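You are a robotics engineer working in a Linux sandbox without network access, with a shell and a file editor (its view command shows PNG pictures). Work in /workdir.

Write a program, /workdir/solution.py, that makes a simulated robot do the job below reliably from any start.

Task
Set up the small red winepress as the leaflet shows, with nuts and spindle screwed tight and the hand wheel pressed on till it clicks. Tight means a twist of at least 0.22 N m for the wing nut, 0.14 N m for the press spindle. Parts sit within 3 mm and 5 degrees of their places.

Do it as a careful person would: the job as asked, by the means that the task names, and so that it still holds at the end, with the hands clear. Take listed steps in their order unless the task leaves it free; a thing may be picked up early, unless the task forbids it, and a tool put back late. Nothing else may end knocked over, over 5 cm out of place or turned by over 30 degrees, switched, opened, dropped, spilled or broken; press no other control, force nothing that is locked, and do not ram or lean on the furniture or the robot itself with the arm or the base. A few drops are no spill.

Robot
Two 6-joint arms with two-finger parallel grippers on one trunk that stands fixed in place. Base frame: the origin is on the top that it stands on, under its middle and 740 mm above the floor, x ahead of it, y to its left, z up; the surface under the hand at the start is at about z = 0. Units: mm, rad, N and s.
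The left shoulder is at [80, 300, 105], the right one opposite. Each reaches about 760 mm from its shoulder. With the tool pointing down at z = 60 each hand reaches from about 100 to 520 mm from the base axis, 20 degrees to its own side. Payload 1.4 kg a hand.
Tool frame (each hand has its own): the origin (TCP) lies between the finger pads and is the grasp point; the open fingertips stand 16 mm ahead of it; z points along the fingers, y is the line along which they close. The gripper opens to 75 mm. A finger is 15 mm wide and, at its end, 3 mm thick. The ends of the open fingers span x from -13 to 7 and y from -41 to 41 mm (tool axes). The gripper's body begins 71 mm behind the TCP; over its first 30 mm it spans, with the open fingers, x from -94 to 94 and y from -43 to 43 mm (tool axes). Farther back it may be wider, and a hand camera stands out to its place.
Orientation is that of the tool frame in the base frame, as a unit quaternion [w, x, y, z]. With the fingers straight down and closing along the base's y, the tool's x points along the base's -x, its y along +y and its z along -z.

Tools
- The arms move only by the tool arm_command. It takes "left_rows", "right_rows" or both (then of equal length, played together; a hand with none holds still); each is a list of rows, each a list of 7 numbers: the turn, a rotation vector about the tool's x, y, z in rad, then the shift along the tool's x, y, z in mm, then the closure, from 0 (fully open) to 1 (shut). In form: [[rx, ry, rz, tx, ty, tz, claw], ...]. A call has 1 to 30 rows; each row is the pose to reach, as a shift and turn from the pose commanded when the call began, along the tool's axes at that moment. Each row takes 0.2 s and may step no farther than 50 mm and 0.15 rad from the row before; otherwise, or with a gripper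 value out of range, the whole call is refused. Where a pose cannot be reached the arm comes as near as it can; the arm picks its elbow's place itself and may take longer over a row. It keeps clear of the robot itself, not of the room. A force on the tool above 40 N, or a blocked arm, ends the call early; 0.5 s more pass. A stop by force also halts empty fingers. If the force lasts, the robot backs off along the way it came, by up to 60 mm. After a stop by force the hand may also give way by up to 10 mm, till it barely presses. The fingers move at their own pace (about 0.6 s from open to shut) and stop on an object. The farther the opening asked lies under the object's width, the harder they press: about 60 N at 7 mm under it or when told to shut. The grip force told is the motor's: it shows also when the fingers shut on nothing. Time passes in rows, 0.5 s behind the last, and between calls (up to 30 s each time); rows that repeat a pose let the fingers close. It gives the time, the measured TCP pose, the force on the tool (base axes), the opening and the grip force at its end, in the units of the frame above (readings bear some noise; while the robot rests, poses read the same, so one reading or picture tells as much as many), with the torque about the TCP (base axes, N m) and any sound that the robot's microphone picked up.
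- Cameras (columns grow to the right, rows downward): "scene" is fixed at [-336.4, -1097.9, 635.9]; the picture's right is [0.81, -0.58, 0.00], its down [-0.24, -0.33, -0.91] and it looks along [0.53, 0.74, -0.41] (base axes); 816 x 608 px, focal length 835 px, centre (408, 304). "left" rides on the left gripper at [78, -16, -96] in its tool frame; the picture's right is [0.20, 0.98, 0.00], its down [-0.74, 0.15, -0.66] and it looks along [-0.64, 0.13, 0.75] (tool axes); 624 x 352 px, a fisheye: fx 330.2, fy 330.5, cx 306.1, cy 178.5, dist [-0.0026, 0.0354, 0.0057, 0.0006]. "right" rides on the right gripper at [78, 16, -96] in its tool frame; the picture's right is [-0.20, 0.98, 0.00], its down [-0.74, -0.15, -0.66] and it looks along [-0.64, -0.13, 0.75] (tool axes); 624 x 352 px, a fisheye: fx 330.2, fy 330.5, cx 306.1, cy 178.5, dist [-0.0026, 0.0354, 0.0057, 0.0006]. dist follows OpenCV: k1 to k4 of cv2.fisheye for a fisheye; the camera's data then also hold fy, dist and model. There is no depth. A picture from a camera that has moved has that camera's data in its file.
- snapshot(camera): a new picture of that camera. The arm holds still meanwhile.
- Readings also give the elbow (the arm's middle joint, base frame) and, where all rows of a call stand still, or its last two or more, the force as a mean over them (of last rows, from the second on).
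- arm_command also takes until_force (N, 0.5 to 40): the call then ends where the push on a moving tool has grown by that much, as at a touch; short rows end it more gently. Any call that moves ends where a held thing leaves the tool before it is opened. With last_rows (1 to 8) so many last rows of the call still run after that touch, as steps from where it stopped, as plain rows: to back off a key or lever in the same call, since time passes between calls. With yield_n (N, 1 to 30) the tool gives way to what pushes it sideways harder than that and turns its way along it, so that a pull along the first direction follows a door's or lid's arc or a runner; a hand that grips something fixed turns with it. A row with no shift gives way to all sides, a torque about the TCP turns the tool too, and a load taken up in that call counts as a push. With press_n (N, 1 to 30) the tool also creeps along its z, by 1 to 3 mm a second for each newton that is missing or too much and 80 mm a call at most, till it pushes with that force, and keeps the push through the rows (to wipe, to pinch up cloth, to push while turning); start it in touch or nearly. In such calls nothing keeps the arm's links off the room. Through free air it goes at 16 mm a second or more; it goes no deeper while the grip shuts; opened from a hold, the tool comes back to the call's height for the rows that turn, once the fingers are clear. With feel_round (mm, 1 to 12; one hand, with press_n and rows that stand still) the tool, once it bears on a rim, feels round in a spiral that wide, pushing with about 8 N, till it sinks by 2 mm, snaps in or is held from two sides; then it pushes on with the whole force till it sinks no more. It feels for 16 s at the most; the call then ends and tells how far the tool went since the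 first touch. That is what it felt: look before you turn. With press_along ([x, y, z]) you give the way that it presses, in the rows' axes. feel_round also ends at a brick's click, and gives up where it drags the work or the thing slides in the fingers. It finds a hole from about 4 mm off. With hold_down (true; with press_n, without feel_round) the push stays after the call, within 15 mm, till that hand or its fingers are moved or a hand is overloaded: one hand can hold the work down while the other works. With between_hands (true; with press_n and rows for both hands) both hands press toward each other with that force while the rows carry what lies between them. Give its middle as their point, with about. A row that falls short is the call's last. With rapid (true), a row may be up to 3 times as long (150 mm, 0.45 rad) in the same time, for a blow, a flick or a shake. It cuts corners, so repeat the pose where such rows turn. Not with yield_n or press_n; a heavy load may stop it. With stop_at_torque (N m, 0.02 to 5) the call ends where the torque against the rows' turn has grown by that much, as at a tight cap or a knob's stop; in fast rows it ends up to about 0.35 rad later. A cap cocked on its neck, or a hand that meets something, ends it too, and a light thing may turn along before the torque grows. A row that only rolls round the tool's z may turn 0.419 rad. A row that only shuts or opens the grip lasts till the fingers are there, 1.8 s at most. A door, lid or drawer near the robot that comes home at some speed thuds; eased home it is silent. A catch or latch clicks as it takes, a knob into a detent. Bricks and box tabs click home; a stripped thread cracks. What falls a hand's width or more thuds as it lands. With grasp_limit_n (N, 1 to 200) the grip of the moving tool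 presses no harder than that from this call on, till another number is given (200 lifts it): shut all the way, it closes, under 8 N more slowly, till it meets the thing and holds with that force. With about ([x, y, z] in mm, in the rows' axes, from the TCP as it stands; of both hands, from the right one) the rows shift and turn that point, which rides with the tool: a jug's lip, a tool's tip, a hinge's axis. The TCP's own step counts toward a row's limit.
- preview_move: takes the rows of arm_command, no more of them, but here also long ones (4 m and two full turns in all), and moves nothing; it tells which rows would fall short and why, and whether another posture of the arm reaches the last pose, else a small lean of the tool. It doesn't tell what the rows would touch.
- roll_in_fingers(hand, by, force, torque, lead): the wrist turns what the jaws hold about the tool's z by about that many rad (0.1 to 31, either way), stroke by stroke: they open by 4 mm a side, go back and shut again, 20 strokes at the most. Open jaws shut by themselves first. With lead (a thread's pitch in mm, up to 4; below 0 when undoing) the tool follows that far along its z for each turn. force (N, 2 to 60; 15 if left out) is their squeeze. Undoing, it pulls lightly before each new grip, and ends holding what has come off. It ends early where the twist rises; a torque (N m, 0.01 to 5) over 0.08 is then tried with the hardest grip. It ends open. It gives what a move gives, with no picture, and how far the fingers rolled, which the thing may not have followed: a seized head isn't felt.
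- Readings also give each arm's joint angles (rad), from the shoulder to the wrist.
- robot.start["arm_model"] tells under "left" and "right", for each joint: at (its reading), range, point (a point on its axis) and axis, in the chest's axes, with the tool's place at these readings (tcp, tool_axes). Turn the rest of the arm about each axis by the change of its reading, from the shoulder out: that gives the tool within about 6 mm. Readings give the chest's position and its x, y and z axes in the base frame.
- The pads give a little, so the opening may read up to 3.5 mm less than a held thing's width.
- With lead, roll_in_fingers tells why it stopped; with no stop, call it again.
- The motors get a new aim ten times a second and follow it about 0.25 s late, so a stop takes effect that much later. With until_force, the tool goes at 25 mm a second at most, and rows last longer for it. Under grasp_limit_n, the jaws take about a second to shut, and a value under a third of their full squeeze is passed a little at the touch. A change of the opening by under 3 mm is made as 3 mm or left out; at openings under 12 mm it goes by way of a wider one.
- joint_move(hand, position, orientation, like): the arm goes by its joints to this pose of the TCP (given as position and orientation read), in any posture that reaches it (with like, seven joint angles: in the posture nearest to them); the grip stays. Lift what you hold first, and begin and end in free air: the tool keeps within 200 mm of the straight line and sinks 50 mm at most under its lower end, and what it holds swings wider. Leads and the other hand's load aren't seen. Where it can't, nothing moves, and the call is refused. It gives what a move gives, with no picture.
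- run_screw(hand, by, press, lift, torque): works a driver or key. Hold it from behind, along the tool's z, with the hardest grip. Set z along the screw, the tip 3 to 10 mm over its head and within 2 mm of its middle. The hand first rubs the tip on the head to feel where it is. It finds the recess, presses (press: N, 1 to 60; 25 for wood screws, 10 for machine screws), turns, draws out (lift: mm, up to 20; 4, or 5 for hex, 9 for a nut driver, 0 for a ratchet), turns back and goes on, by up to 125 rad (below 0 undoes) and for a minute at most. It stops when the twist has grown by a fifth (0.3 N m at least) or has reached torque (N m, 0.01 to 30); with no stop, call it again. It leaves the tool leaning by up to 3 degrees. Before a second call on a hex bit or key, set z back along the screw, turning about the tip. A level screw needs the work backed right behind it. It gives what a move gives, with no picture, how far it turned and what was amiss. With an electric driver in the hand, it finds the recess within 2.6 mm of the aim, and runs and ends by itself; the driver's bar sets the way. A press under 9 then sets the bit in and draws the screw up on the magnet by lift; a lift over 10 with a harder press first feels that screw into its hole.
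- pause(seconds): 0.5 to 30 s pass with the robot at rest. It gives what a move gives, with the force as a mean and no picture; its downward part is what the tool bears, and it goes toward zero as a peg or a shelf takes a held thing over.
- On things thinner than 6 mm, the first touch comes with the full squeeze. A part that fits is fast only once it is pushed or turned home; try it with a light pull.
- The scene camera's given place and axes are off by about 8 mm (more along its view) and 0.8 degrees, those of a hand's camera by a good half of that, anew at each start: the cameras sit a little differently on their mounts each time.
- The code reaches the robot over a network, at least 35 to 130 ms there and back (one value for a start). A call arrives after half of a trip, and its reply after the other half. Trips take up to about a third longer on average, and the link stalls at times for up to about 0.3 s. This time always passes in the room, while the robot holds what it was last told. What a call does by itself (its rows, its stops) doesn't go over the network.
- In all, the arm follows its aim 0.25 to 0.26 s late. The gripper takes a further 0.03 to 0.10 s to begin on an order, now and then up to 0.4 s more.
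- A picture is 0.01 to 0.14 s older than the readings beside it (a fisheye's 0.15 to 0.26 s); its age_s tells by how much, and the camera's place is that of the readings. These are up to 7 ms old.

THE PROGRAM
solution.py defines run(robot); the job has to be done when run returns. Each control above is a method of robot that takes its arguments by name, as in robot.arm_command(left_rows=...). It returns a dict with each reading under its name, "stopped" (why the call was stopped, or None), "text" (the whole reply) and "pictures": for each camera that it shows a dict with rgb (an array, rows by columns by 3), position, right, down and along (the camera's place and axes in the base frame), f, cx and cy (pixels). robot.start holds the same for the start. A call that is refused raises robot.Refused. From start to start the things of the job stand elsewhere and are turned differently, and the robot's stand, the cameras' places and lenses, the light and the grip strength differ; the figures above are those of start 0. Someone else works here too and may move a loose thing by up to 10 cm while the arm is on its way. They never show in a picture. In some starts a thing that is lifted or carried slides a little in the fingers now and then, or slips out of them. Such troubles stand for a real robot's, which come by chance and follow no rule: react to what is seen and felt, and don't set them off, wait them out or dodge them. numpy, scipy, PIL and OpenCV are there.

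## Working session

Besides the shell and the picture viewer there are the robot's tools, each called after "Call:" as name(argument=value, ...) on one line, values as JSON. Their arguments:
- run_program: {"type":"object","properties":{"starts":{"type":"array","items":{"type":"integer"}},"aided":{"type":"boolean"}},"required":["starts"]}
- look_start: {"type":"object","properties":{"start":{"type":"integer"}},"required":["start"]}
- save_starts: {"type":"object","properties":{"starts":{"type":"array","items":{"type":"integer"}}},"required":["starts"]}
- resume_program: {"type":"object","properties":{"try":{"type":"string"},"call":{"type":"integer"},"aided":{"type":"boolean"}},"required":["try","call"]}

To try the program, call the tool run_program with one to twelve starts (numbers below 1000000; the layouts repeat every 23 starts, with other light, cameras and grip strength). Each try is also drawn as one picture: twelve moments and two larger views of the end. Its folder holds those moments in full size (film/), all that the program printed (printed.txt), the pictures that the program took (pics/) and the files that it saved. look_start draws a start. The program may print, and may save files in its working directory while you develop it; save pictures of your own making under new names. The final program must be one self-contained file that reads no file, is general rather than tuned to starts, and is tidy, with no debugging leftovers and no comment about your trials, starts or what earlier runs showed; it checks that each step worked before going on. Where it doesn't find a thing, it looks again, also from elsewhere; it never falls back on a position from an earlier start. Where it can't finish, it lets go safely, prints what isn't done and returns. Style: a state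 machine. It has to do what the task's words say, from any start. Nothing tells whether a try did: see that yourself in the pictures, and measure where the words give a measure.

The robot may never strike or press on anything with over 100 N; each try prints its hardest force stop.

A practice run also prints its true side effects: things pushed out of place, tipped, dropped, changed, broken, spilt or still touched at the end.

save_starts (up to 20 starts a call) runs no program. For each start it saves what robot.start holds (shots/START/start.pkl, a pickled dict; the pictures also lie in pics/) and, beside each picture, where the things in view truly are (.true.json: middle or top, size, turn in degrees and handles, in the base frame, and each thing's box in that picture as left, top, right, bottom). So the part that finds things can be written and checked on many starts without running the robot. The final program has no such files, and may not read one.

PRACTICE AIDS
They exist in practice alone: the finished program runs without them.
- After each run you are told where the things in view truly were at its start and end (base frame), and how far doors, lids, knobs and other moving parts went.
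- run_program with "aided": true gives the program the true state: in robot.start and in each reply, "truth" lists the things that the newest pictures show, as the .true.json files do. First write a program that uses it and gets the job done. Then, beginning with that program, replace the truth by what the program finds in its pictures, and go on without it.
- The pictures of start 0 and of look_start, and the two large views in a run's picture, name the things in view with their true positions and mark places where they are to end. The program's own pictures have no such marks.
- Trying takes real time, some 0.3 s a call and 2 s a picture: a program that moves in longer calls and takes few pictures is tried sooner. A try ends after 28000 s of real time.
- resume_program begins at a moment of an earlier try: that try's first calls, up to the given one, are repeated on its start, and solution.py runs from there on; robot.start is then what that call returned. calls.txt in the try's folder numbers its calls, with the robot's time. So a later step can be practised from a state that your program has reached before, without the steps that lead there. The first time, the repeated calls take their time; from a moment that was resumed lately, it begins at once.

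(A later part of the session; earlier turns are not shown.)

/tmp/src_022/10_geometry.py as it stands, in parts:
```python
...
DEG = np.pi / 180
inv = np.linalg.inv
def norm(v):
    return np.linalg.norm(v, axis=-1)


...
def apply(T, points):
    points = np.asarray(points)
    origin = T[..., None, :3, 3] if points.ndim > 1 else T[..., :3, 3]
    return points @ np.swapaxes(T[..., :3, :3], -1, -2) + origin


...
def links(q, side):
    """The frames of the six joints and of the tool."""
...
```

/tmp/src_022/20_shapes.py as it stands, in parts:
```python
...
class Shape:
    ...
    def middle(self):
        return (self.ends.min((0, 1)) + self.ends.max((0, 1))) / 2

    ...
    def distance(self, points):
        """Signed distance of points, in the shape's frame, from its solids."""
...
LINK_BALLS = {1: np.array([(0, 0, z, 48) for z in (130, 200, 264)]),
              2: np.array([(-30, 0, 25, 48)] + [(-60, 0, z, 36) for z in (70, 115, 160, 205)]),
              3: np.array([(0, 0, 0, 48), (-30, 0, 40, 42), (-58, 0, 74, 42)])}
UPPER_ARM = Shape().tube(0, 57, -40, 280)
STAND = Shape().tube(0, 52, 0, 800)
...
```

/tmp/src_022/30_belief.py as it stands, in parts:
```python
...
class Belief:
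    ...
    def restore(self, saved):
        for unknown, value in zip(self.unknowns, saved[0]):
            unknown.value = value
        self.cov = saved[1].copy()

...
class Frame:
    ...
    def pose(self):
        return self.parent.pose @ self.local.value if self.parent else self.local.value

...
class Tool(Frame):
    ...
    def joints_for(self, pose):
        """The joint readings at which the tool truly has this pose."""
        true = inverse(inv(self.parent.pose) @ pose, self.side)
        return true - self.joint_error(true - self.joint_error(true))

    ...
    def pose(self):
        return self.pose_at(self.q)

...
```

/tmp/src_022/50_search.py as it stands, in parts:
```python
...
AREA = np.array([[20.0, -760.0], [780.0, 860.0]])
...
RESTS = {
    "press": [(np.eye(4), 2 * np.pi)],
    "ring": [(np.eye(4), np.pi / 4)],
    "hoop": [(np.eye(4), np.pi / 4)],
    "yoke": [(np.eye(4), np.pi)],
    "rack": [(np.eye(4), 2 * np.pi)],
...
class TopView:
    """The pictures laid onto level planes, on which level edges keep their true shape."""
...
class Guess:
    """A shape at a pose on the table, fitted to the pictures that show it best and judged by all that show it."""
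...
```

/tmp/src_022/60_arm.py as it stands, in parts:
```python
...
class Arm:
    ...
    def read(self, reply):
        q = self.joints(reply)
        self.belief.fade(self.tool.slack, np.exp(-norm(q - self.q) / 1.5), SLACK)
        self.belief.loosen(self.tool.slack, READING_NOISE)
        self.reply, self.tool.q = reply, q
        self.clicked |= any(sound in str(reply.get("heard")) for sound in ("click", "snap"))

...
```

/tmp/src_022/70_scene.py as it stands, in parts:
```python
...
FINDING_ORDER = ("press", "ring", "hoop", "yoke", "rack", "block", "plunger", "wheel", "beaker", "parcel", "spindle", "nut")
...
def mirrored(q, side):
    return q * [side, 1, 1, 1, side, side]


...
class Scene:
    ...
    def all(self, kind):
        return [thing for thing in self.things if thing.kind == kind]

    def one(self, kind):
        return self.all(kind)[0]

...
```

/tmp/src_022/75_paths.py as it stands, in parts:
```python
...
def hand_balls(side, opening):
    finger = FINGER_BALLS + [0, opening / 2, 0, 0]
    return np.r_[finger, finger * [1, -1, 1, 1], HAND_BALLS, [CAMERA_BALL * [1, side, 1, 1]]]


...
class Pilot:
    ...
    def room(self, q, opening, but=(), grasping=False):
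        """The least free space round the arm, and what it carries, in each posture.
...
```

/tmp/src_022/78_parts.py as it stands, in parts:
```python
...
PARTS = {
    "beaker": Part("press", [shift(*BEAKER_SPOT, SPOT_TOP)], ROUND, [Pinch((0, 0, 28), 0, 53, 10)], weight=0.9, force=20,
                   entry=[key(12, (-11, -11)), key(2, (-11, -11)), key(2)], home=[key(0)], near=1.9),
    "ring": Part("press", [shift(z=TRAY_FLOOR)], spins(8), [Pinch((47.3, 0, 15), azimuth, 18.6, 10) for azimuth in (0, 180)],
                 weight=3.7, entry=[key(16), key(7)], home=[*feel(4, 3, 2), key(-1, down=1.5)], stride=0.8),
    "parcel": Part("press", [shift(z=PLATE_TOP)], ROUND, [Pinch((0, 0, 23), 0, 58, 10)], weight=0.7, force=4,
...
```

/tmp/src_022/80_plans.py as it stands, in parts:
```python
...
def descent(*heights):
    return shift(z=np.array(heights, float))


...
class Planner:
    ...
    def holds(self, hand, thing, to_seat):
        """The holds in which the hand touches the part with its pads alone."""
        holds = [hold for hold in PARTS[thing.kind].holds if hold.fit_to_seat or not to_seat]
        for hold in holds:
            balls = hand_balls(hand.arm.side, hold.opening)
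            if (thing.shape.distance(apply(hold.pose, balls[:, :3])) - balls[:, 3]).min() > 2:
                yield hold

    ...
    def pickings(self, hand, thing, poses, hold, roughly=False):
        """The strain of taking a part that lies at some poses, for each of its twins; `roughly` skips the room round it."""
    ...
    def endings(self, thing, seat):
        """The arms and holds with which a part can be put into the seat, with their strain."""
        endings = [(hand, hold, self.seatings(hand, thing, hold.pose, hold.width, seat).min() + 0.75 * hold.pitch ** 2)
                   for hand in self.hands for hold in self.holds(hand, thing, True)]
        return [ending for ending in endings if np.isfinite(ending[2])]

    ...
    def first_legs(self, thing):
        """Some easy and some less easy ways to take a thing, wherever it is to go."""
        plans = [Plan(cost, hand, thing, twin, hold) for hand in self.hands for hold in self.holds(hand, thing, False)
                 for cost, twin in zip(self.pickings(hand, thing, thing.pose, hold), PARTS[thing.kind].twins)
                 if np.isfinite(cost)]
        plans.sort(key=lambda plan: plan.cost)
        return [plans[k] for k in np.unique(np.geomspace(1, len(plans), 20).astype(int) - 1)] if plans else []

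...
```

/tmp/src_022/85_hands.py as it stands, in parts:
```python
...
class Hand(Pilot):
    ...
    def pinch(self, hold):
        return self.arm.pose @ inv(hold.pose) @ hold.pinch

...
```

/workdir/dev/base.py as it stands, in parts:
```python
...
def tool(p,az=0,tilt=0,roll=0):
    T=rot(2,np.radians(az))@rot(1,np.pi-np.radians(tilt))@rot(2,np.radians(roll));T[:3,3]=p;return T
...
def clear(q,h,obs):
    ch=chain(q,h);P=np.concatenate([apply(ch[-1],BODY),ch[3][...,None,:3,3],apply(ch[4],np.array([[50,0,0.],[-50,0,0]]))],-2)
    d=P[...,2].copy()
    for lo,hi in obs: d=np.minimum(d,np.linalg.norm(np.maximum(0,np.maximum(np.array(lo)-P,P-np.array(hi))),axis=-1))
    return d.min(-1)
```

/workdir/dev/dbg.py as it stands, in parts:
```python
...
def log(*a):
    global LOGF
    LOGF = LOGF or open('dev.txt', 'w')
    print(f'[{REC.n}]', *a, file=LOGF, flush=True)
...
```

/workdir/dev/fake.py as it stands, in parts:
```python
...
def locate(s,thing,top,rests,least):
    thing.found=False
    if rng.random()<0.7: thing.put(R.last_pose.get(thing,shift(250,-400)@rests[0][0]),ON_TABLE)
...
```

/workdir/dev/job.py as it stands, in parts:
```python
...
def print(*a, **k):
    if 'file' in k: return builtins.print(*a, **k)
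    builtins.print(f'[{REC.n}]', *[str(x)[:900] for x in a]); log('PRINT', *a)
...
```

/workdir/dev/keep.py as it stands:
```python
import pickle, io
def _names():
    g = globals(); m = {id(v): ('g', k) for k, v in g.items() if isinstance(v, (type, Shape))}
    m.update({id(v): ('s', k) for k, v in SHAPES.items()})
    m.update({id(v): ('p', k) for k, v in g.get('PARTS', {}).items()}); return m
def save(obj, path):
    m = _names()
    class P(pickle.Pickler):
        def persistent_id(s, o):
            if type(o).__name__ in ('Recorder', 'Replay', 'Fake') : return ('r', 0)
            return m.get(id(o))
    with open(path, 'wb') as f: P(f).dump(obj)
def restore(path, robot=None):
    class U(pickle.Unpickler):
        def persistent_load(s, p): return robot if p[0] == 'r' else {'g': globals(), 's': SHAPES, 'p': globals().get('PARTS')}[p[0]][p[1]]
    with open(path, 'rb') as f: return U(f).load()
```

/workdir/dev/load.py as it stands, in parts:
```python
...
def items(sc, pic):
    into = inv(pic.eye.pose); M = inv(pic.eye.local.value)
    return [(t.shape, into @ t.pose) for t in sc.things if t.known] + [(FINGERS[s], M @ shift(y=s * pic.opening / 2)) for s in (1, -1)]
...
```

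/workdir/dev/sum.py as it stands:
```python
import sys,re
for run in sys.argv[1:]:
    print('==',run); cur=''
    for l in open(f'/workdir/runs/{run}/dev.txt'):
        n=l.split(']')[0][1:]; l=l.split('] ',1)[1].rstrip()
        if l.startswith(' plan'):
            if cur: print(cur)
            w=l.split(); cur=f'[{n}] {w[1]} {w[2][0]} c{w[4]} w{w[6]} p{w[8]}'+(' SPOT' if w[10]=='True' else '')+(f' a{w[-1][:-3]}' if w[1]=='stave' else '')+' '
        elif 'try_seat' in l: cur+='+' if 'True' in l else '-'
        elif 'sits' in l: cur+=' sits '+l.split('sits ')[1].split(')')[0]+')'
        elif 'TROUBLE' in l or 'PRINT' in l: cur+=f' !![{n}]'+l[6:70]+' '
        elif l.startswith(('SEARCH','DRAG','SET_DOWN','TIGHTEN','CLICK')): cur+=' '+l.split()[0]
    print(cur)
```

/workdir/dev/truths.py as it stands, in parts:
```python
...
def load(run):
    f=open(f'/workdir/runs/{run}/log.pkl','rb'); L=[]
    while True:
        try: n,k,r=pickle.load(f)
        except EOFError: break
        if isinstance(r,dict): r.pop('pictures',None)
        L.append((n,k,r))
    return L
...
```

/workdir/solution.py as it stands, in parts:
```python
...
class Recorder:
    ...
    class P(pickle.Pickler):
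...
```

```bash
cd /workdir; python3 dev/sum.py 022_start5 022_start6 022_start18 | cut -c1-260 | grep -v -E "^\[[0-9]+\] stave .* \+ sits \([-0. |]*\)$"
```

```text
== 022_start5
[46] beaker r c1.2 w53 p-15 --+ sits (0.5 -0.1 -0.4 | -0.3 -0.0 0.1)
[78] ring r c2.4 w18.6 p25 + sits (0.0 0.0 0.0 | 0.0 -0.0 -0.0)
[103] parcel r c2.3 w58 p20 -+ sits (0.4 -0.1 0.3 | 0.3 0.4 -0.7)
[137] stave r c1.9 w26 p40 a-135 -----+ sits (0.0 -0.0 0.0 | -0.0 -0.0 -0.0)
[194] stave r c2.0 w12 p35 a180  !![205]STOPPED 205 arm_command stopped in row 8 (right hand): the held   !![205]INSERT: the right arm stopped short: stopped in row 8 (right han  SEARCH
[350] stave r c3.4 w26 p-90 SPOT a45  SEARCH DRAG SEARCH DRAG SEARCH
[461] stave l c1.1 w26 p90 SPOT a45  SEARCH
[529] stave l c3.0 w26 p70 SPOT a45  SEARCH DRAG SEARCH !![680]left ['stave', 'hoop', 'plunger', 'yoke', 'nut', 'spindle', 'whe  !![680]calls 680 t 1573 real 1917 cpu 196 
== 022_start6
[46] beaker r c1.1 w53 p20 --+ sits (-0.1 -0.4 0.5 | -0.1 0.1 -0.0)
[81] ring l c2.4 w18.6 p25 + sits (0.0 0.0 -0.0 | -0.0 -0.0 0.0)
[105] parcel l c3.7 w58 p40 + sits (0.3 1.5 -0.1 | 0.2 0.5 -0.3)
[170] stave l c0.9 w12 p5 SPOT a135  SET_DOWN !![181]SET_DOWN: the left arm finds no free path  SET_DOWN
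[190] stave l c0.7 w12 p25 SPOT a135  SET_DOWN
[325] stave r c5.2 w26 p40 a45 -+ sits (-0.0 0.0 0.0 | 0.0 -0.0 0.0)
[362] hoop l c3.3 w15 p35 + sits (0.0 -0.0 -0.0 | 0.0 0.0 -0.0)
[387] plunger r c1.2 w27.8 p25 -+ sits (-1.4 0.5 -0.2 | 0.1 -0.2 -0.1)
[418] yoke l c3.1 w27.8 p45 + sits (0.0 0.0 0.0 | 0.0 0.0 0.0)
[443] nut r c2.5 w37.6 p75 -+ sits (-0.0 -0.0 8.5 | 0.0 -0.0 -15.5) !![631]STOPPED 631 arm_command stopped in row 13 (right hand): the torq  TIGHTEN
[642] nut r c1.1 w18 p-25 SPOT  !![644]FETCH: the right arm stopped short: out of reach 
[646] nut r c1.8 w18 p-10 SPOT  !![648]FETCH: the right arm stopped short: out of reach 
[650] nut r c1.9 w18 p-40 SPOT  !![652]FETCH: the right arm stopped short: out of reach 
[654] nut r c3.5 w18 p-25 SPOT  !![656]FETCH: the right arm stopped short: out of reach 
[658] nut r c3.9 w18 p-10 SPOT  !![660]FETCH: the right arm stopped short: out of reach 
[662] nut r c3.9 w18 p-40 SPOT  !![664]FETCH: the right arm stopped short: out of reach 
[666] nut r c5.6 w18 p-10 SPOT  !![668]FETCH: the right arm stopped short: out of reach 
[670] nut r c5.6 w18 p-40 SPOT  !![672]FETCH: the right arm stopped short: out of reach 
[674] nut r c6.8 w18 p-25 SPOT  !![676]FETCH: the right arm stopped short: out of reach 
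[678] nut r c7.6 w18 p-10 SPOT  !![680]FETCH: the right arm stopped short: out of reach  !![683]left ['nut', 'spindle', 'wheel']  !![683]calls 683 t 1635 real 2429 cpu 254 
== 022_start18
[46] beaker r c1.1 w53 p10 --+ sits (-0.4 -1.3 0.4 | -0.7 0.3 -0.3)
[78] ring l c2.2 w18.6 p20 + sits (-0.0 0.0 -0.0 | 0.0 0.0 -0.0)
[98] parcel r c2.4 w58 p25 + sits (-0.2 0.4 0.2 | 0.1 1.1 0.7)
[185] stave r c2.2 w12 p45 a90 --+ sits (0.0 0.0 0.0 | -0.0 0.0 0.0)
[287] stave l c1.4 w12 p15 SPOT a-45  SET_DOWN
[327] hoop l c3.3 w15 p30 + sits (0.0 0.0 0.0 | 0.0 -0.0 0.0)
[352] plunger r c1.3 w27.8 p30 + sits (-0.3 0.6 -0.1 | 0.2 0.1 0.0)
[375] yoke l c2.9 w27.8 p40 + sits (0.0 0.0 -0.0 | -0.0 0.0 -0.0)
[399] nut r c8.5 w37.6 p85 + sits (-0.0 0.0 7.6 | 0.0 -0.0 -15.6) !![572]STOPPED 572 arm_command stopped in row 11 (right hand): the torq  TIGHTEN
[583] nut r c0.9 w37.6 p120 SPOT  SET_DOWN SEARCH
[666] nut l c7.5 w37.6 p100 + sits (0.0 0.0 7.6 | -0.0 0.0 -15.5) !![848]STOPPED 848 arm_command stopped in row 6 (right hand): the torqu  TIGHTEN DRAG !![858]The spindle is out of reach.  !![859]left ['spindle', 'wheel']  !![859]calls 859 t 1988 real 3079 cpu
```

```bash
cd /workdir; sed -n '/^\[63[3-9]\]/,/^\[650\]/p' runs/022_start6/dev.txt | cut -c1-260 | tail -22; echo; sed -n '/^\[85[0-9]\]/,$p' runs/022_start18/dev.txt | cut -c1-200 | tail
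```

```text
[633]    turn rows 2 got 70 twist 0.37 open 36.9 z 180.9 F [-0.5 -3.3  0.3] drift [-1.17  1.39 -0.3 ]
[634]    turn rows 2 got 73 twist 0.33 open 36.9 z 180.9 F [ 0.6 -2.5  0.1] drift [-0.81  1.32  0.29]
[635]    turn rows 2 got 77 twist 0.34 open 36.9 z 180.9 F [-1.  -1.6  0.6] drift [-0.97  1.57 -0.52]
[636]    turn rows 2 got 80 twist 0.34 open 36.9 z 180.9 F [-0.6 -0.7 -0.8] drift [-0.82  1.06  0.28]
[637]    turn rows 2 got 84 twist 0.43 open 36.9 z 180.9 F [ 0.3 -0.7 -0.1] drift [-1.61  2.04  0.05]
[642]  examine nut sup 0.98 moved (0.1 -0.0 0.0 | -0.0 0.0 3.2) tool (-0.4 0.2 -0.1 | -0.1 -0.1 0.1)
[642] ADVANCE nut t 1526 real 2308 cpu 205
[642] CHOOSE nut t 1526 real 2308 cpu 205
[642]  plan nut right cost 1.1 w 18 pitch -25 spot True seat (0.0 90.0 180.3 | 0.0 0.0 0.0)
[642] FETCH nut t 1526 real 2313 cpu 210
[644]    reply {'right hand out of reach, approached as far as the arm can': "row 20 (row 20: the arm would meet the robot's body; short by 3.0 mm and 0.035 rad)"}
[644] PRINT FETCH: the right arm stopped short: out of reach
[644] RECOVER nut t 1537 real 2320 cpu 210
[646] CHOOSE nut t 1540 real 2322 cpu 210
[646]  plan nut right cost 1.8 w 18 pitch -10 spot True seat (0.0 90.0 180.3 | 0.0 0.0 0.0)
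[646] FETCH nut t 1540 real 2327 cpu 215
[648]    reply {'right hand out of reach, approached as far as the arm can': "row 7 (row 7: the arm would meet the robot's body; short by 3.0 mm and 0.0 rad)"}
[648] PRINT FETCH: the right arm stopped short: out of reach
[648] RECOVER nut t 1548 real 2332 cpu 215
[650] CHOOSE nut t 1550 real 2334 cpu 215

[852]    turn rows 2 got 38 twist 0.35 open 3.4 z 180.5 F [-0.1 -2.   0.5] drift [ 0.08 -0.27 -0.28]
[853]    turn rows 2 got 41 twist 0.42 open 3.4 z 180.5 F [ 1.4 -1.3  0.5] drift [-0.17 -0.23  0.2 ]
[858]  examine nut sup 0.82 moved (0.0 -0.0 0.1 | -0.0 -0.0 3.8) tool (0.3 0.4 -0.8 | -0.1 0.0 0.0)
[858] ADVANCE nut t 1972 real 3058 cpu 231
[858] CHOOSE nut t 1972 real 3058 cpu 231
[858] DRAG spindle t 1972 real 3059 cpu 232
[858] PRINT The spindle is out of reach.
[858] FINISH spindle t 1972 real 3069 cpu 242
[859] PRINT left ['spindle', 'wheel']
[859] PRINT calls 859 t 1988 real 3079 cpu 242
```

```bash
cd /workdir; export OMP_NUM_THREADS=1; cat src/10_geometry.py | sed -n 60,163p; grep -n -E "STAND|UPPER_ARM|LINK_BALLS|HAND_BALLS|CAMERA_BALL|FINGER_BALLS" -A4 src/20_shapes.py | head -70
```

```text
    points = np.asarray(points)
    origin = T[..., None, :3, 3] if points.ndim > 1 else T[..., :3, 3]
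    return points @ np.swapaxes(T[..., :3, :3], -1, -2) + origin


def adjoint(T):
    """Carries a small motion (a six-vector) from T's frame into its parent's."""
    R = T[:3, :3]
    return np.block([[R, np.cross(T[:3, 3], R.T).T], [np.zeros((3, 3)), R]])


def about(point, T):
    """The motion T, carried out about a point."""
    return shift(*point) @ T @ shift(*-np.asarray(point, float))


def between(A, B, part):
    """Poses on the straight way from A to B."""
    return A @ motion(np.multiply.outer(part, six_vector(inv(A) @ B)))


def heading(v):
    return np.arctan2(v[..., 1], v[..., 0])


def angle_between(a, b):
    return np.arccos(np.clip((unit(a) * unit(b)).sum(-1), -1, 1))


def wrap(angle, period=2 * np.pi):
    return (angle + period / 2) % period - period / 2


def lattice(*axes):
    return np.stack(np.meshgrid(*axes, indexing="ij"), -1).reshape(-1, len(axes))


def span(reach, step):
    n = int(round(reach / step))
    return np.arange(-n, n + 1) * float(step)


# ---------------------------------------------------------------------------
# Kinematics. `side` is +1 for the left arm and -1 for the right one.
# ---------------------------------------------------------------------------

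JOINT_AXIS = (2, 1, 1, 1, 0, 2)
JOINT_LOW = np.array([-2.5, -1.535, 0.36, -1.535, -1.45, -2.059])
JOINT_HIGH = np.array([2.5, 2.059, 3.054, 1.535, 1.45, 2.059])
TCP_OFFSET = np.array([44.0, 0.0, 166.3])
LINK_MASSES = ((1, (0, 0, 132), 1.4), (2, (-55, 0, 125), 1.0), (3, (0, 0, 50), 0.45),
               (4, (0, 0, 0), 0.4), (5, (10, 0, 70), 0.8))


def links(q, side):
    """The frames of the six joints and of the tool."""
    q = np.asarray(q, float)
    steps = ((60, 300 * side, 0), (20, 0, 105), (0, 0, 264), (-60, 0, 245), (0, 0, 74), (0, 0, 0))
    frames, T = [], np.eye(4)
    for j, step in enumerate(steps):
        T = T @ shift(*step) @ turn(JOINT_AXIS[j], q[..., j])
        frames.append(T)
    return frames + [T @ shift(*TCP_OFFSET)]


def forward(q, side):
    return links(q, side)[-1]


def inverse(T, side):
    """Joint angles for a tool pose; out of reach, they break the elbow's limit."""
    R = T[..., :3, :3]
    wrist = T[..., :3, 3] - R @ TCP_OFFSET - [60, 300 * side, 105]
    q1 = heading(wrist)
    A = turn(2, -q1)[..., :3, :3] @ R
    q5 = -np.arcsin(np.clip(A[..., 1, 2], -1, 1))
    q6 = np.arctan2(A[..., 1, 0], A[..., 1, 1])
    pitch = np.arctan2(A[..., 0, 2], A[..., 2, 2])
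    r = norm(wrist[..., :2]) - 20 - 74 * np.sin(pitch)
    z = wrist[..., 2] - 74 * np.cos(pitch)
    upper, fore = 264.0, np.hypot(245, 60)
    bend = np.arccos(np.clip((r * r + z * z - upper ** 2 - fore ** 2) / (2 * upper * fore), -1, 1))
    q2 = np.arctan2(r, z) - np.arctan2(fore * np.sin(bend), upper + fore * np.cos(bend))
    q3 = bend + np.arctan2(60, 245)
    return np.stack([q1, q2, q3, wrap(pitch - q2 - q3), q5, q6], -1)


def joint_room(q):
    return np.minimum(q - JOINT_LOW, JOINT_HIGH - q).min(-1)


def jacobian(frames, point):
    """Rows per joint: the speed of a point on the tool, and the rate of turning."""
    axes = np.stack([frames[j][..., :3, JOINT_AXIS[j]] for j in range(6)], -2)
    levers = np.stack([point - frames[j][..., :3, 3] for j in range(6)], -2)
    return np.concatenate([np.cross(axes, levers), axes], -1)


def gravity_torque(q):
    frames, torque = links(q, 0), np.zeros(np.shape(q))
    for link, centre, mass in LINK_MASSES:
        rise = jacobian(frames, apply(frames[link], centre))[..., :link + 1, 2]
        torque[..., :link + 1] -= 9.81e-3 * mass * rise
    return torque
236:FINGER_BALLS = make_finger_balls()
237:HAND_BALLS = np.array([(x, y, -80, 17) for x in (-76, -44, -12) for y in (-30, 0, 30)]
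238-                      + [(-44, 0, z, 38) for z in (-110, -140, -170)] + [(20, 0, -118, 14), (50, 0, -108, 14)])
239:CAMERA_BALL = np.array([82, -16, -101, 23])
240:LINK_BALLS = {1: np.array([(0, 0, z, 48) for z in (130, 200, 264)]),
241-              2: np.array([(-30, 0, 25, 48)] + [(-60, 0, z, 36) for z in (70, 115, 160, 205)]),
242-              3: np.array([(0, 0, 0, 48), (-30, 0, 40, 42), (-58, 0, 74, 42)])}
243:UPPER_ARM = Shape().tube(0, 57, -40, 280)
244:STAND = Shape().tube(0, 52, 0, 800)
245-for base_y in (-300, 300):
246:    STAND.tube(0, 58, 0, 150, (60, base_y)).brick(38, 102, 0, 10, (50, base_y))
```

```bash
cd /workdir; export OMP_NUM_THREADS=1; cat > /tmp/t.py <<'EOF'
exec(open('/workdir/dev/load.py').read())
import os
# every out-of-reach reply in all logs
for run in sorted(os.listdir('runs')):
    if not os.path.exists(f'runs/{run}/dev.txt'): continue
    for l in open(f'runs/{run}/dev.txt'):
        if 'out of reach, appr' in l: print(run,l[:6],l.split('can')[1][:200].strip())
EOF
python3 /tmp/t.py; cat dev/ov.py
```

```text
015_start6 [128]  ': "row 26 (row 26: the arm would meet the robot's body; short by 4.0 mm and 0.0 rad)"}
015_start6 [132]  ': "row 6 (row 6: the arm would meet the robot's body; short by 3.0 mm and 0.0 rad)"}
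015_start6 [138]  ': "row 2 (row 2: the arm would meet the robot's body; short by 6.0 mm and 0.0 rad)"}
015_start6 [142]  ': "row 6 (row 6: the arm would meet the robot's body; short by 3.0 mm and 0.0 rad)"}
015_start6 [148]  ': "row 2 (row 2: the arm would meet the robot's body; short by 5.0 mm and 0.0 rad)"}
019_start2 [398]  ': "row 15 (row 15: the arm would meet the robot's body; short by 9.0 mm and 0.0 rad)"}
019_start2 [404]  ': "row 1 (row 1: the arm would meet the robot's body; short by 9.0 mm and 0.017 rad)"}
019_start2 [408]  ': "row 1 (row 1: the arm would meet the robot's body; short by 6.0 mm and 0.017 rad)"}
019_start2 [412]  ': "row 1 (row 1: the arm would meet the robot's body; short by 6.0 mm and 0.017 rad)"}
021_start15 [962]  ': "row 5 (row 5: the arm would meet the robot's body; short by 4.0 mm and 0.0 rad)"}
022_start6 [644]  ': "row 20 (row 20: the arm would meet the robot's body; short by 3.0 mm and 0.035 rad)"}
022_start6 [648]  ': "row 7 (row 7: the arm would meet the robot's body; short by 3.0 mm and 0.0 rad)"}
022_start6 [652]  ': "row 6 (row 6: the arm would meet the robot's body; short by 5.0 mm and 0.087 rad)"}
022_start6 [656]  ': "row 3 (row 3: the arm would meet the robot's body; short by 4.0 mm and 0.035 rad)"}
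022_start6 [660]  ': "row 8 (row 8: the arm would meet the robot's body; short by 4.0 mm and 0.0 rad)"}
022_start6 [664]  ': "row 6 (row 6: the arm would meet the robot's body; short by 4.0 mm and 0.052 rad)"}
022_start6 [668]  ': "row 9 (row 9: the arm would meet the robot's body; short by 4.0 mm and 0.0 rad)"}
022_start6 [672]  ': "row 6 (row 6: the arm would meet the robot's body; short by 4.0 mm and 0.07 rad)"}
022_start6 [676]  ': "row 3 (row 3: the arm would meet the robot's body; short by 6.0 mm and 0.035 rad)"}
022_start6 [680]  ': "row 9 (row 9: the arm would meet the robot's body; short by 5.0 mm and 0.0 rad)"}
import sys,glob,cv2,numpy as np
# ov.py run cols scale [x0,y0,w,h] names...
run,cols,scale,*names=sys.argv[1:];box=None
if names and ',' in names[0]: box=list(map(int,names.pop(0).split(',')))
fs=[f'/workdir/runs/{run}/ov/{int(n):04d}.jpg' if '/' not in n else f'/workdir/runs/{n.split("/")[0]}/ov/{int(n.split("/")[1]):04d}.jpg' for n in names] or sorted(glob.glob(f'/workdir/runs/{run}/ov/*.jpg'))
ims=[]
for f in fs:
    im=cv2.imread(f)
    if box: im=im[box[1]:box[1]+box[3],box[0]:box[0]+box[2]].copy();cv2.putText(im,f[-8:-4],(5,22),0,.7,(0,255,255),2)
    ims.append(cv2.resize(im,None,fx=float(scale),fy=float(scale),interpolation=cv2.INTER_AREA))
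cols=int(cols);ims+=[ims[0]*0]*(-len(ims)%cols)
cv2.imwrite('/workdir/v/a.png',np.vstack([np.hstack(ims[i:i+cols]) for i in range(0,len(ims),cols)]))
```

```bash
cd /workdir; export OMP_NUM_THREADS=1; cat > /tmp/t.py <<'EOF'
exec(open('/workdir/dev/load.py').read())
import os
def rawlog(run):
    with open(f'/workdir/runs/{run}/log.pkl','rb') as f:
        while True:
            try: yield pickle.load(f)
            except Exception: return
for run in ('015_start6','019_start2','021_start15','022_start6'):
    for i,(n,k,r) in enumerate(rawlog(run)):
        if isinstance(r,dict) and any('out of reach' in x for x in r):
            hand='left' if 'left_rows' in k else 'right'; side=1 if hand=='left' else -1
            q=np.array(r[hand+'_joint angles'],float)[[0,1,3,4,5,6]]; q=(q-[0,0,0,0,np.pi/2,0])*[-side,1,1,1,-side,-side]
            fr=links(q,side); op=r[hand+'_opening']; hb=hand_balls(side,op); P=apply(fr[6],hb[:,:3])
            d=STAND.distance(P)-hb[:,3]; u=UPPER_ARM.distance(apply(inv(fr[1]),P))-hb[:,3]; L=LINK_BALLS[3]; d3=STAND.distance(apply(fr[3],L[:,:3]))-L[:,3];u3=UPPER_ARM.distance(apply(inv(fr[1])@fr[3],L[:,:3]))-L[:,3]
            print(run,i,hand,mirrored(q,side),'tcp',fr[6][:3,3].round(),'stand',d.min().round(),hb[d.argmin()],P[d.argmin()].round(),'upper',u.min().round(),hb[u.argmin()],d3.min().round(),u3.min().round())
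EOF
python3 /tmp/t.py
```

```text
015_start6 128 right [-0.25 -0.58  2.41  1.24 -0.05 -0.79] tcp [ 164. -250.   77.] stand 3.0 [  5.64 -61.75 -61.     2.03] [ 123. -298.  136.] upper -14.0 [  6.5  -52.44 -30.     1.  ] 124.0 103.0
015_start6 132 right [-0.25 -0.58  2.41  1.24 -0.05 -0.79] tcp [ 164. -250.   77.] stand 3.0 [  5.64 -61.75 -61.     2.03] [ 123. -298.  137.] upper -15.0 [  6.5  -52.44 -30.     1.  ] 124.0 103.0
015_start6 138 right [-0.24 -0.57  2.42  1.22 -0.05 -0.78] tcp [ 165. -251.   74.] stand 4.0 [  5.64 -61.75 -61.     2.03] [ 124. -299.  133.] upper -14.0 [  6.5  -56.59 -40.     1.33] 123.0 101.0
015_start6 142 right [-0.25 -0.59  2.42  1.24 -0.06 -0.79] tcp [ 163. -251.   77.] stand 2.0 [  5.64 -61.75 -61.     2.03] [ 122. -299.  137.] upper -15.0 [  6.5  -52.44 -30.     1.  ] 123.0 102.0
015_start6 148 right [-0.25 -0.58  2.43  1.22 -0.06 -0.78] tcp [ 165. -251.   73.] stand 3.0 [  5.64 -61.75 -61.     2.03] [ 123. -299.  133.] upper -14.0 [  6.5  -56.59 -40.     1.33] 122.0 101.0
019_start2 398 left [ 1.78 -0.34  2.42  1.15 -0.09 -0.55] tcp [ 44. 416.  49.] stand 16.0 [  82.  -16. -101.   23.] [118. 378. 150.] upper 12.0 [  82.  -16. -101.   23.] 130.0 102.0
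019_start2 404 left [ 1.79 -0.35  2.35  1.24 -0.08 -0.56] tcp [ 44. 416.  69.] stand 24.0 [  82.  -16. -101.   23.] [119. 381. 171.] upper 20.0 [  6.5   11.54 -20.     0.67] 143.0 112.0
019_start2 408 left [ 1.8  -0.35  2.35  1.24 -0.08 -0.56] tcp [ 43. 417.  69.] stand 24.0 [  82.  -16. -101.   23.] [118. 381. 171.] upper 20.0 [  82.  -16. -101.   23.] 143.0 112.0
019_start2 412 left [ 1.8  -0.35  2.35  1.24 -0.08 -0.56] tcp [ 43. 417.  69.] stand 24.0 [  82.  -16. -101.   23.] [118. 381. 171.] upper 19.0 [  82.  -16. -101.   23.] 143.0 112.0
021_start15 962 right [-1.45 -0.17  2.43  0.77 -0.69 -1.49] tcp [158. -85.  28.] stand -4.0 [  82.   16. -101.   23.] [ 32. -63.  54.] upper 93.0 [-12. -30. -80.  17.] 4.0 101.0
022_start6 644 right [ 1.62 -0.14  2.36  1.24  0.22 -0.55] tcp [ 115. -408.   58.] stand 33.0 [ -5.   -21.95  16.     0.  ] [  98. -394.   42.] upper 15.0 [  6.5  -38.89 -40.     1.33] 143.0 110.0
022_start6 648 right [ 1.51 -0.38  2.42  1.2   0.12 -0.72] tcp [ 115. -410.   61.] stand 25.0 [  6.5  -43.45 -51.     1.7 ] [  79. -383.  111.] upper 4.0 [  6.5  -34.74 -30.     1.  ] 127.0 102.0
022_start6 652 right [ 1.67 -0.01  2.3   1.29  0.26 -0.5 ] tcp [ 112. -413.   62.] stand 37.0 [ -5.   -21.95  16.     0.  ] [  97. -397.   46.] upper 23.0 [  6.5  -38.89 -40.     1.33] 157.0 117.0
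022_start6 656 right [ 1.66 -0.08  2.34  1.26  0.25 -0.53] tcp [ 113. -411.   61.] stand 35.0 [ -5.   -21.95  16.     0.  ] [  98. -396.   44.] upper 19.0 [  6.5  -38.89 -40.     1.33] 149.0 113.0
022_start6 660 right [ 1.5  -0.38  2.43  1.19  0.11 -0.73] tcp [ 116. -408.   59.] stand 24.0 [  6.5  -43.45 -51.     1.7 ] [  80. -381.  110.] upper 2.0 [  6.5  -34.74 -30.     1.  ] 125.0 101.0
022_start6 664 right [ 1.69  0.02  2.29  1.3   0.27 -0.48] tcp [ 111. -414.   62.] stand 36.0 [ -5.   -21.95  16.     0.  ] [  96. -397.   46.] upper 25.0 [  6.5  -38.89 -40.     1.33] 161.0 118.0
022_start6 668 right [ 1.51 -0.37  2.42  1.2   0.11 -0.73] tcp [ 115. -409.   61.] stand 25.0 [  6.5  -43.45 -51.     1.7 ] [  80. -382.  111.] upper 4.0 [  6.5  -34.74 -30.     1.  ] 127.0 102.0
022_start6 672 right [ 1.68  0.01  2.29  1.31  0.27 -0.49] tcp [ 111. -414.   63.] stand 38.0 [ -5.   -21.95  16.     0.  ] [  96. -397.   47.] upper 24.0 [  6.5  -38.89 -40.     1.33] 160.0 118.0
022_start6 676 right [ 1.67 -0.06  2.32  1.28  0.26 -0.52] tcp [ 112. -413.   63.] stand 37.0 [ -5.   -21.95  16.     0.  ] [  97. -397.   46.] upper 21.0 [  6.5  -38.89 -40.     1.33] 153.0 115.0
022_start6 680 right [ 1.51 -0.37  2.42  1.2   0.12 -0.72] tcp [ 115. -409.   60.] stand 25.0 [  6.5  -43.45 -51.     1.7 ] [  80. -382.  111.] upper 4.0 [  6.5  -34.74 -30.     1.  ] 127.0 102.0
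```

```bash
cd /workdir; export OMP_NUM_THREADS=1; cat > /tmp/t.py <<'EOF'
exec(open('/workdir/dev/load.py').read())
job=restore('/workdir/runs/022_start18/ck/0858.pkl',None)[0]; sc=job.scene; pl=job.planner
for t in sc.things:
    if t.kind!='stave': print(t.kind,t.known,t.middle.round(),end='; ')
t=sc.one('spindle'); print(); print(t.pose.round(2))
print('first legs',len(pl.first_legs(t)))
for hand in job.hands:
    for hold in pl.holds(hand,t,False):
        a=pl.pickings(hand,t,t.pose,hold,True); b=pl.pickings(hand,t,t.pose,hold)
        if np.isfinite(a).any():
            k=a.argmin(); g=descent(0,16)@(t.pose@PARTS['spindle'].twins[k]@hold.pose); q=hand.arm.tool.joints_for(g)
            print(hand.arm.hand,hold.width,hold.pinch[2,3],round(hold.pitch/DEG),a.min().round(1),b.min().round(1),hand.room(q,hold.opening,[t],True).round(1),end=' | ')
print(); print('endings',len(pl.endings(t,PARTS['spindle'].seats[0])))
EOF
python3 /tmp/t.py
```

```text
press True [ 333. -119.   96.]; ring True [ 356. -111.   67.]; hoop True [ 355. -112.  141.]; yoke True [ 356. -110.  173.]; nut True [356. -21. 192.]; nut True [ 356. -202.  191.]; spindle True [ 93. 359.  11.]; wheel True [ 497. -312.    7.]; beaker True [ 266. -202.   27.]; parcel True [ 356. -111.   78.]; plunger True [ 355. -111.  131.]; block True [ 397. -412.   17.]; rack True [229. 247.  13.]; leaflet True [ 640. -105.  145.]; 
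[[  1.    -0.01   0.06  90.32]
 [  0.06   0.12  -0.99 396.98]
 [  0.     0.99   0.12   6.75]
 [  0.     0.     0.     1.  ]]
first legs 0
left 29 56.5 -125 0.8 inf [-28.9 -28.8] | left 29 56.5 -120 0.7 inf [-30.8 -29.9] | left 29 56.5 -115 0.6 inf [-31.8 -30.5] | left 29 56.5 -110 0.5 inf [-31.8 -30.5] | left 29 56.5 -105 0.4 inf [-30.7 -29.6] | left 29 56.5 -100 0.4 inf [-33.8 -29. ] | left 29 56.5 -95 0.4 inf [-36.  -30.9] | left 29 56.5 -90 0.3 inf [-36.4 -31.7] | left 29 56.5 -85 0.3 inf [-34.9 -37.3] | left 29 56.5 -80 0.4 inf [-37.8 -42.9] | left 29 56.5 -75 0.4 inf [-43.2 -47.8] | left 29 56.5 -70 0.5 inf [-49.8 -51.8] | left 29 56.5 -65 0.7 inf [-57.3 -55.5] | left 29 56.5 -60 1.2 inf [-59.  -59.9] | left 29 56.5 40 0.8 inf [-48.3 -51.3] | left 29 56.5 45 0.7 inf [-48.7 -54.4] | left 29 56.5 50 0.7 inf [-53.8 -53.8] | left 29 56.5 55 0.7 inf [-59.7 -59.7] | left 29 56.5 60 0.8 inf [-65.3 -65.2] | left 29 56.5 65 1.0 inf [-68.7 -63.9] | left 29 56.5 70 1.4 inf [-66.3 -62.1] | left 29 56.5 75 2.3 inf [-66.4 -64. ] | left 13.5 8.0 -125 0.8 inf [-24.7  -8.7] | left 13.5 8.0 -120 0.7 inf [-7.4 -8.4] | left 13.5 8.0 -115 0.6 inf [-11.7 -11.8] | left 13.5 8.0 -110 0.5 inf [-16.2 -15.4] | left 13.5 8.0 -105 0.4 inf [-20.7 -19.1] | left 13.5 8.0 -100 0.3 inf [-24.9 -22.6] | left 13.5 8.0 -95 0.3 inf [-28.4 -25.7] | left 13.5 8.0 -90 0.2 inf [-30.8 -28.1] | left 13.5 8.0 -85 0.2 inf [-31.7 -29.5] | left 13.5 8.0 -80 0.2 inf [-33.8 -29.6] | left 13.5 8.0 -75 0.3 inf [-38.9 -32.2] | left 13.5 8.0 -70 0.3 inf [-41.3 -36.1] | left 13.5 8.0 -65 0.4 inf [-40.4 -38. ] | left 13.5 8.0 -60 0.5 inf [-42.9 -37.7] | left 13.5 8.0 -55 0.6 inf [-47.  -37.8] | left 13.5 8.0 -50 0.7 inf [-46.8 -42.8] | left 13.5 8.0 -45 0.8 inf [-47.9 -47.1] | left 13.5 8.0 -40 2.4 inf [-49.4 -44.3] | left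 13.5 8.0 60 1.9 inf [-68.2 -70.2] | left 13.5 8.0 65 1.8 inf [-69.8 -65.8] | left 13.5 8.0 70 1.2 inf [-67.5 -64.8] | left 13.5 28.0 -125 0.8 inf [-15.2 -16.1] | left 13.5 28.0 -120 0.7 inf [-18.9 -19. ] | left 13.5 28.0 -115 0.6 inf [-22.5 -21.8] | left 13.5 28.0 -110 0.5 inf [-25.8 -24.4] | left 13.5 28.0 -105 0.4 inf [-28.6 -26.6] | left 13.5 28.0 -100 0.3 inf [-30.4 -28.2] | left 13.5 28.0 -95 0.3 inf [-31.  -28.9] | left 13.5 28.0 -90 0.3 inf [-30.7 -28.7] | left 13.5 28.0 -85 0.3 inf [-35.2 -28.9] | left 13.5 28.0 -80 0.3 inf [-37.8 -32. ] | left 13.5 28.0 -75 0.3 inf [-38.  -33.6] | left 13.5 28.0 -70 0.3 inf [-35.9 -35.8] | left 13.5 28.0 -65 0.4 inf [-38.1 -41.1] | left 13.5 28.0 -60 0.5 inf [-41.7 -44.5] | left 13.5 28.0 -55 0.6 inf [-46.2 -46.1] | left 13.5 28.0 -50 1.1 inf [-47.7 -48. ] | left 13.5 28.0 75 2.3 inf [-70.3 -62.2] | left 13.5 28.0 80 1.8 inf [-65.2 -59.8] | right 29 56.5 -40 0.7 inf [-59.9 -59.9] | right 29 56.5 -35 0.7 inf [-60.4 -54. ] | right 13.5 28.0 -35 0.9 inf [-65.8 -65.8] | 
endings 37
```

View /workdir/runs/022_start18/film.png

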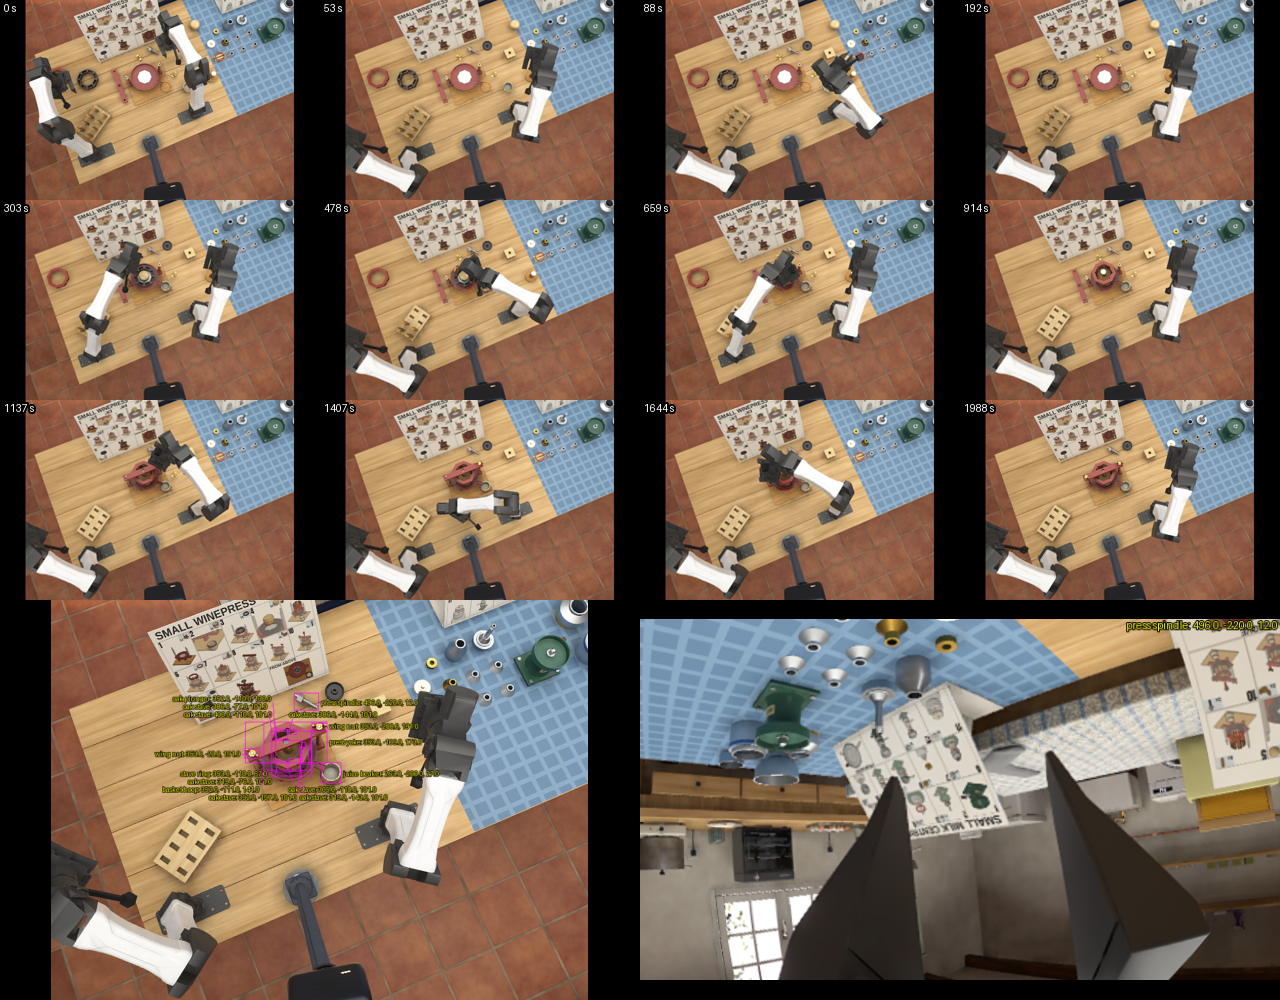

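```bash
cd /workdir; cat dev/sv.py dev/t21.py dev/t23.py dev/t24.py; ls v/sv | head -40
```

```text
# dump the calibrated survey of runs
exec(open('/workdir/dev/load.py').read())
class Stop(Exception): pass
def loc(s,t,top,*a):
    save((s,top.pictures,r.truth),f'/workdir/v/sv/{run}.pkl'); raise Stop
Scene.locate=loc
for run in sys.argv[1:]:
    r=Replay(run);sc=Scene(r);t0=time.time()
    try: sc.take_stock()
    except Stop: print(run,f'{time.time()-t0:.0f}s',flush=True)
    except BaseException as e: print(run,'ERR',e)
# rack candidates in dumped surveys
exec(open('/workdir/dev/load.py').read())
G=[];_g=Guess.__init__
def g(s,*a,**k): _g(s,*a,**k);G.append(s)
Guess.__init__=g
for run in sys.argv[1:]:
    sc,pics,truth=restore(f'/workdir/v/sv/{run}.pkl');top=TopView(pics,AREA)
    for kind in FINDING_ORDER[:5]:
        G.clear();sc.locate(sc.one(kind),top,RESTS[kind][:1],0.15)
    st=np.array([t['centre'][:2] for k,t in truth.items() if k[0]=='stave']);c=st.mean(0) if len(st) else 0
    print(run,len(st),'found off',(sc.one('rack').pose[:2,3]-c).round(),' '.join(f'{(s.middle[:2]-c).round()} {s.merit:.2f}/{s.support:.2f}' for s in G),flush=True)
# margins of all kinds, with several ways to judge
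exec(open('/workdir/dev/load.py').read())
G=[];_g=Guess.__init__
def g(s,kind,shape,pose,pictures,screens):
    _g(s,kind,shape,pose,pictures,screens);G.append(s)
    s.views=[]
    for p in pictures:
        into=inv(p.eye.pose);e=Edges(p,shape,into@s.pose,screens[p],3)
        if e.count>8: s.views.append((e.share,e.count,e.agreement(into@s.pose,0.8).sum(),e.agreement(into@s.pose,1.2).sum(),norm(p.eye.pose[:3,3]-s.middle),p.eye.pose[2,3]))
    s.views=np.array(s.views).reshape(-1,6)
Guess.__init__=g
for run in sys.argv[1:]:
    sc,pics,truth=restore(f'/workdir/v/sv/{run}.pkl');top=TopView(pics,AREA);out=[]
    for kind in FINDING_ORDER:
      for th in sc.all(kind):
        G.clear();sc.locate(th,top,RESTS[kind][:1],0.15)
        T=np.array([t['centre'][:2] for k,t in truth.items() if k[0]==(kind if kind!='rack' else 'stave')])
        if kind=='rack':
            T=T.mean(0)[None];th.put(min(G,key=lambda s:norm(s.middle[:2]-T[0])).pose,ON_TABLE)
        if not len(T): T=th.middle[None,:2]
        ok=[s for s in G if sc.distance(apply(s.pose,s.shape.skin),0,[th]+sc.all('stave')*(kind=='rack')).min()>-5]
        out.append((kind,[(norm(T-s.middle[:2]).min(),s.support,s.merit-s.support,s.views) for s in ok]))
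    pickle.dump(out,open(f'/tmp/m_{run}.pkl','wb'));print(run,flush=True)
import pickle,glob,numpy as np
D={f[7:-4]:pickle.load(open(f,'rb')) for f in glob.glob('/tmp/m_*.pkl')}
def allv(V,lo=0,col=2,p=0):
    V=V[V[:,0]>lo];w=V[:,1]**p/ (V[:,1]**p).mean() if len(V) else 1
    return (w*V[:,col]).sum()/((w*V[:,1]).sum()+10)
J={'now':lambda s,V:s,'all':lambda s,V:allv(V),'all.2':lambda s,V:allv(V,.2),'all1.2':lambda s,V:allv(V,0,3),'mix':lambda s,V:(s+allv(V))/2,'sq':lambda s,V:allv(V,0,2,0.5)}
for name,f in J.items():
    M={}
    for run,out in D.items():
        for kind,c in out:
            t=[f(s,V)+m for d,s,m,V in c if d<22];x=[f(s,V)+m for d,s,m,V in c if d>=22]
            M.setdefault(kind,[]).append((max(t+[-1])-max(x+[0]),max(t+[-1])))
    print(name.ljust(7),' '.join(f'{k[:4]} {np.sort(np.array(v)[:,0])[0]:.2f},{np.sort(np.array(v)[:,0])[1]:.2f}({np.array(v)[:,1].min():.2f})' for k,v in M.items()))
for run,out in D.items():
    for kind,c in out:
        if kind=='hoop' and min(x[0] for x in c)>22: print(run,[(round(d),round(s,2),round(m,2)) for d,s,m,V in c])
        if kind in('beaker','parcel','yoke','nut'):
            t=max([allv(V)+m for d,s,m,V in c if d<22]+[-1]);x=max([(allv(V)+m,d,s,m) for d,s,m,V in c if d>=22]+[(0,)])
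            if t-x[0]<0.15: print(run,kind,round(t,2),np.round(x,2))
018_start0.pkl
018_start1.pkl
018_start13.pkl
018_start21.pkl
018_start3.pkl
018_start5.pkl
018_start7.pkl
018_start9.pkl
019_start11.pkl
019_start14.pkl
019_start6.pkl
021_start10.pkl
021_start12.pkl
021_start15.pkl
021_start16.pkl
021_start17.pkl
021_start2.pkl
021_start4.pkl
021_start5.pkl
021_start8.pkl
```

```bash
cd /workdir; export OMP_NUM_THREADS=1 OPENBLAS_NUM_THREADS=1; cat > dev/t26.py <<'EOF'
# survey margins of all kinds with the present code: true merit vs best false one
exec(open('/workdir/dev/load.py').read())
G=[];_g=Guess.__init__
def g(s,*a,**k): _g(s,*a,**k);G.append(s)
Guess.__init__=g
for run in sys.argv[1:]:
    sc,pics,truth=restore(f'/workdir/v/sv/{run}.pkl');top=TopView(pics,AREA);out=run+':'
    for kind in FINDING_ORDER:
      for th in sc.all(kind):
        G.clear();sc.locate(th,top,RESTS[kind][:1],0.15)
        T=np.array([t['centre'][:2] for k,t in truth.items() if k[0]==dict(rack='stave',block='holder').get(kind,kind)])
        if not len(T): out+=f' {kind}?'*(kind!='press');continue
        if kind=='rack': T=T.mean(0)[None]
        ok=[s for s in G if sc.distance(apply(s.pose,s.shape.skin),0,[th]+sc.all('stave')*(kind=='rack')).min()>-5]
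        t=max([s.merit for s in ok if norm(T-s.middle[:2]).min()<22]+[-1]); x=max([(s.merit,tuple(s.middle[:2].round())) for s in ok if norm(T-s.middle[:2]).min()>=22]+[(0,)])
        wrong=not th.found or norm(T-th.middle[:2]).min()>22
        if wrong or t-x[0]<0.15: out+=f" {'WRONG ' if wrong else ''}{kind} {t:.2f} vs {x[0]:.2f} {np.array(x[1:])} true {T.tolist()};"
    print(out,flush=True)
EOF
(timeout 570 python3 dev/sv.py 022_start18 022_start5 022_start6 022_start10 022_start11 >/dev/null; ) & (timeout 570 python3 dev/sv.py 022_start14 022_start19 022_start20 022_start22 > /dev/null); wait; (timeout 300 python3 dev/t26.py 022_start18 022_start5 022_start6 022_start10 022_start11) & (timeout 300 python3 dev/t26.py 022_start14 022_start19 022_start20 022_start22); wait
```

```text
022_start18: block? wheel? spindle?
022_start14: block? wheel? spindle?
022_start5: yoke 0.62 vs 0.47 [[245.  -6.]] true [[218.0, -1.0]]; block? wheel? spindle?
022_start19: block? WRONG plunger 0.07 vs 0.56 [[ 385. -344.]] true [[363.0, -347.0]]; wheel? spindle? WRONG nut 0.11 vs 0.42 [[ 277. -467.]] true [[278.0, -394.0], [253.0, -466.0]]; WRONG nut 0.11 vs 0.42 [[ 301. -392.]] true [[278.0, -394.0], [253.0, -466.0]];
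022_start6: yoke 0.42 vs 0.30 [[199. 406.]] true [[313.0, 44.0]]; rack 0.51 vs 0.40 [[255. 250.]] true [[253.5, 203.0]]; block? wheel? spindle?
022_start20: WRONG ring -1.00 vs 0.63 [[462. 193.]] true [[484.0, 189.0]]; WRONG hoop -1.00 vs 0.71 [[431. 346.]] true [[454.0, 342.0]]; WRONG rack -1.00 vs 0.48 [[265. 217.]] true [[288.5, 211.375]]; block? wheel? spindle?
022_start10: block? wheel? spindle? nut 0.21 vs 0.07 [[ 229. -193.]] true [[479.0, -418.0], [478.0, -116.0]];
022_start22: block? wheel?
022_start11: block? wheel? parcel 0.33 vs 0.20 [[ 290. -622.]] true [[205.0, -553.0]]; nut 0.26 vs 0.12 [[ 558. -448.]] true [[512.0, -147.0], [582.0, -436.0]];
```

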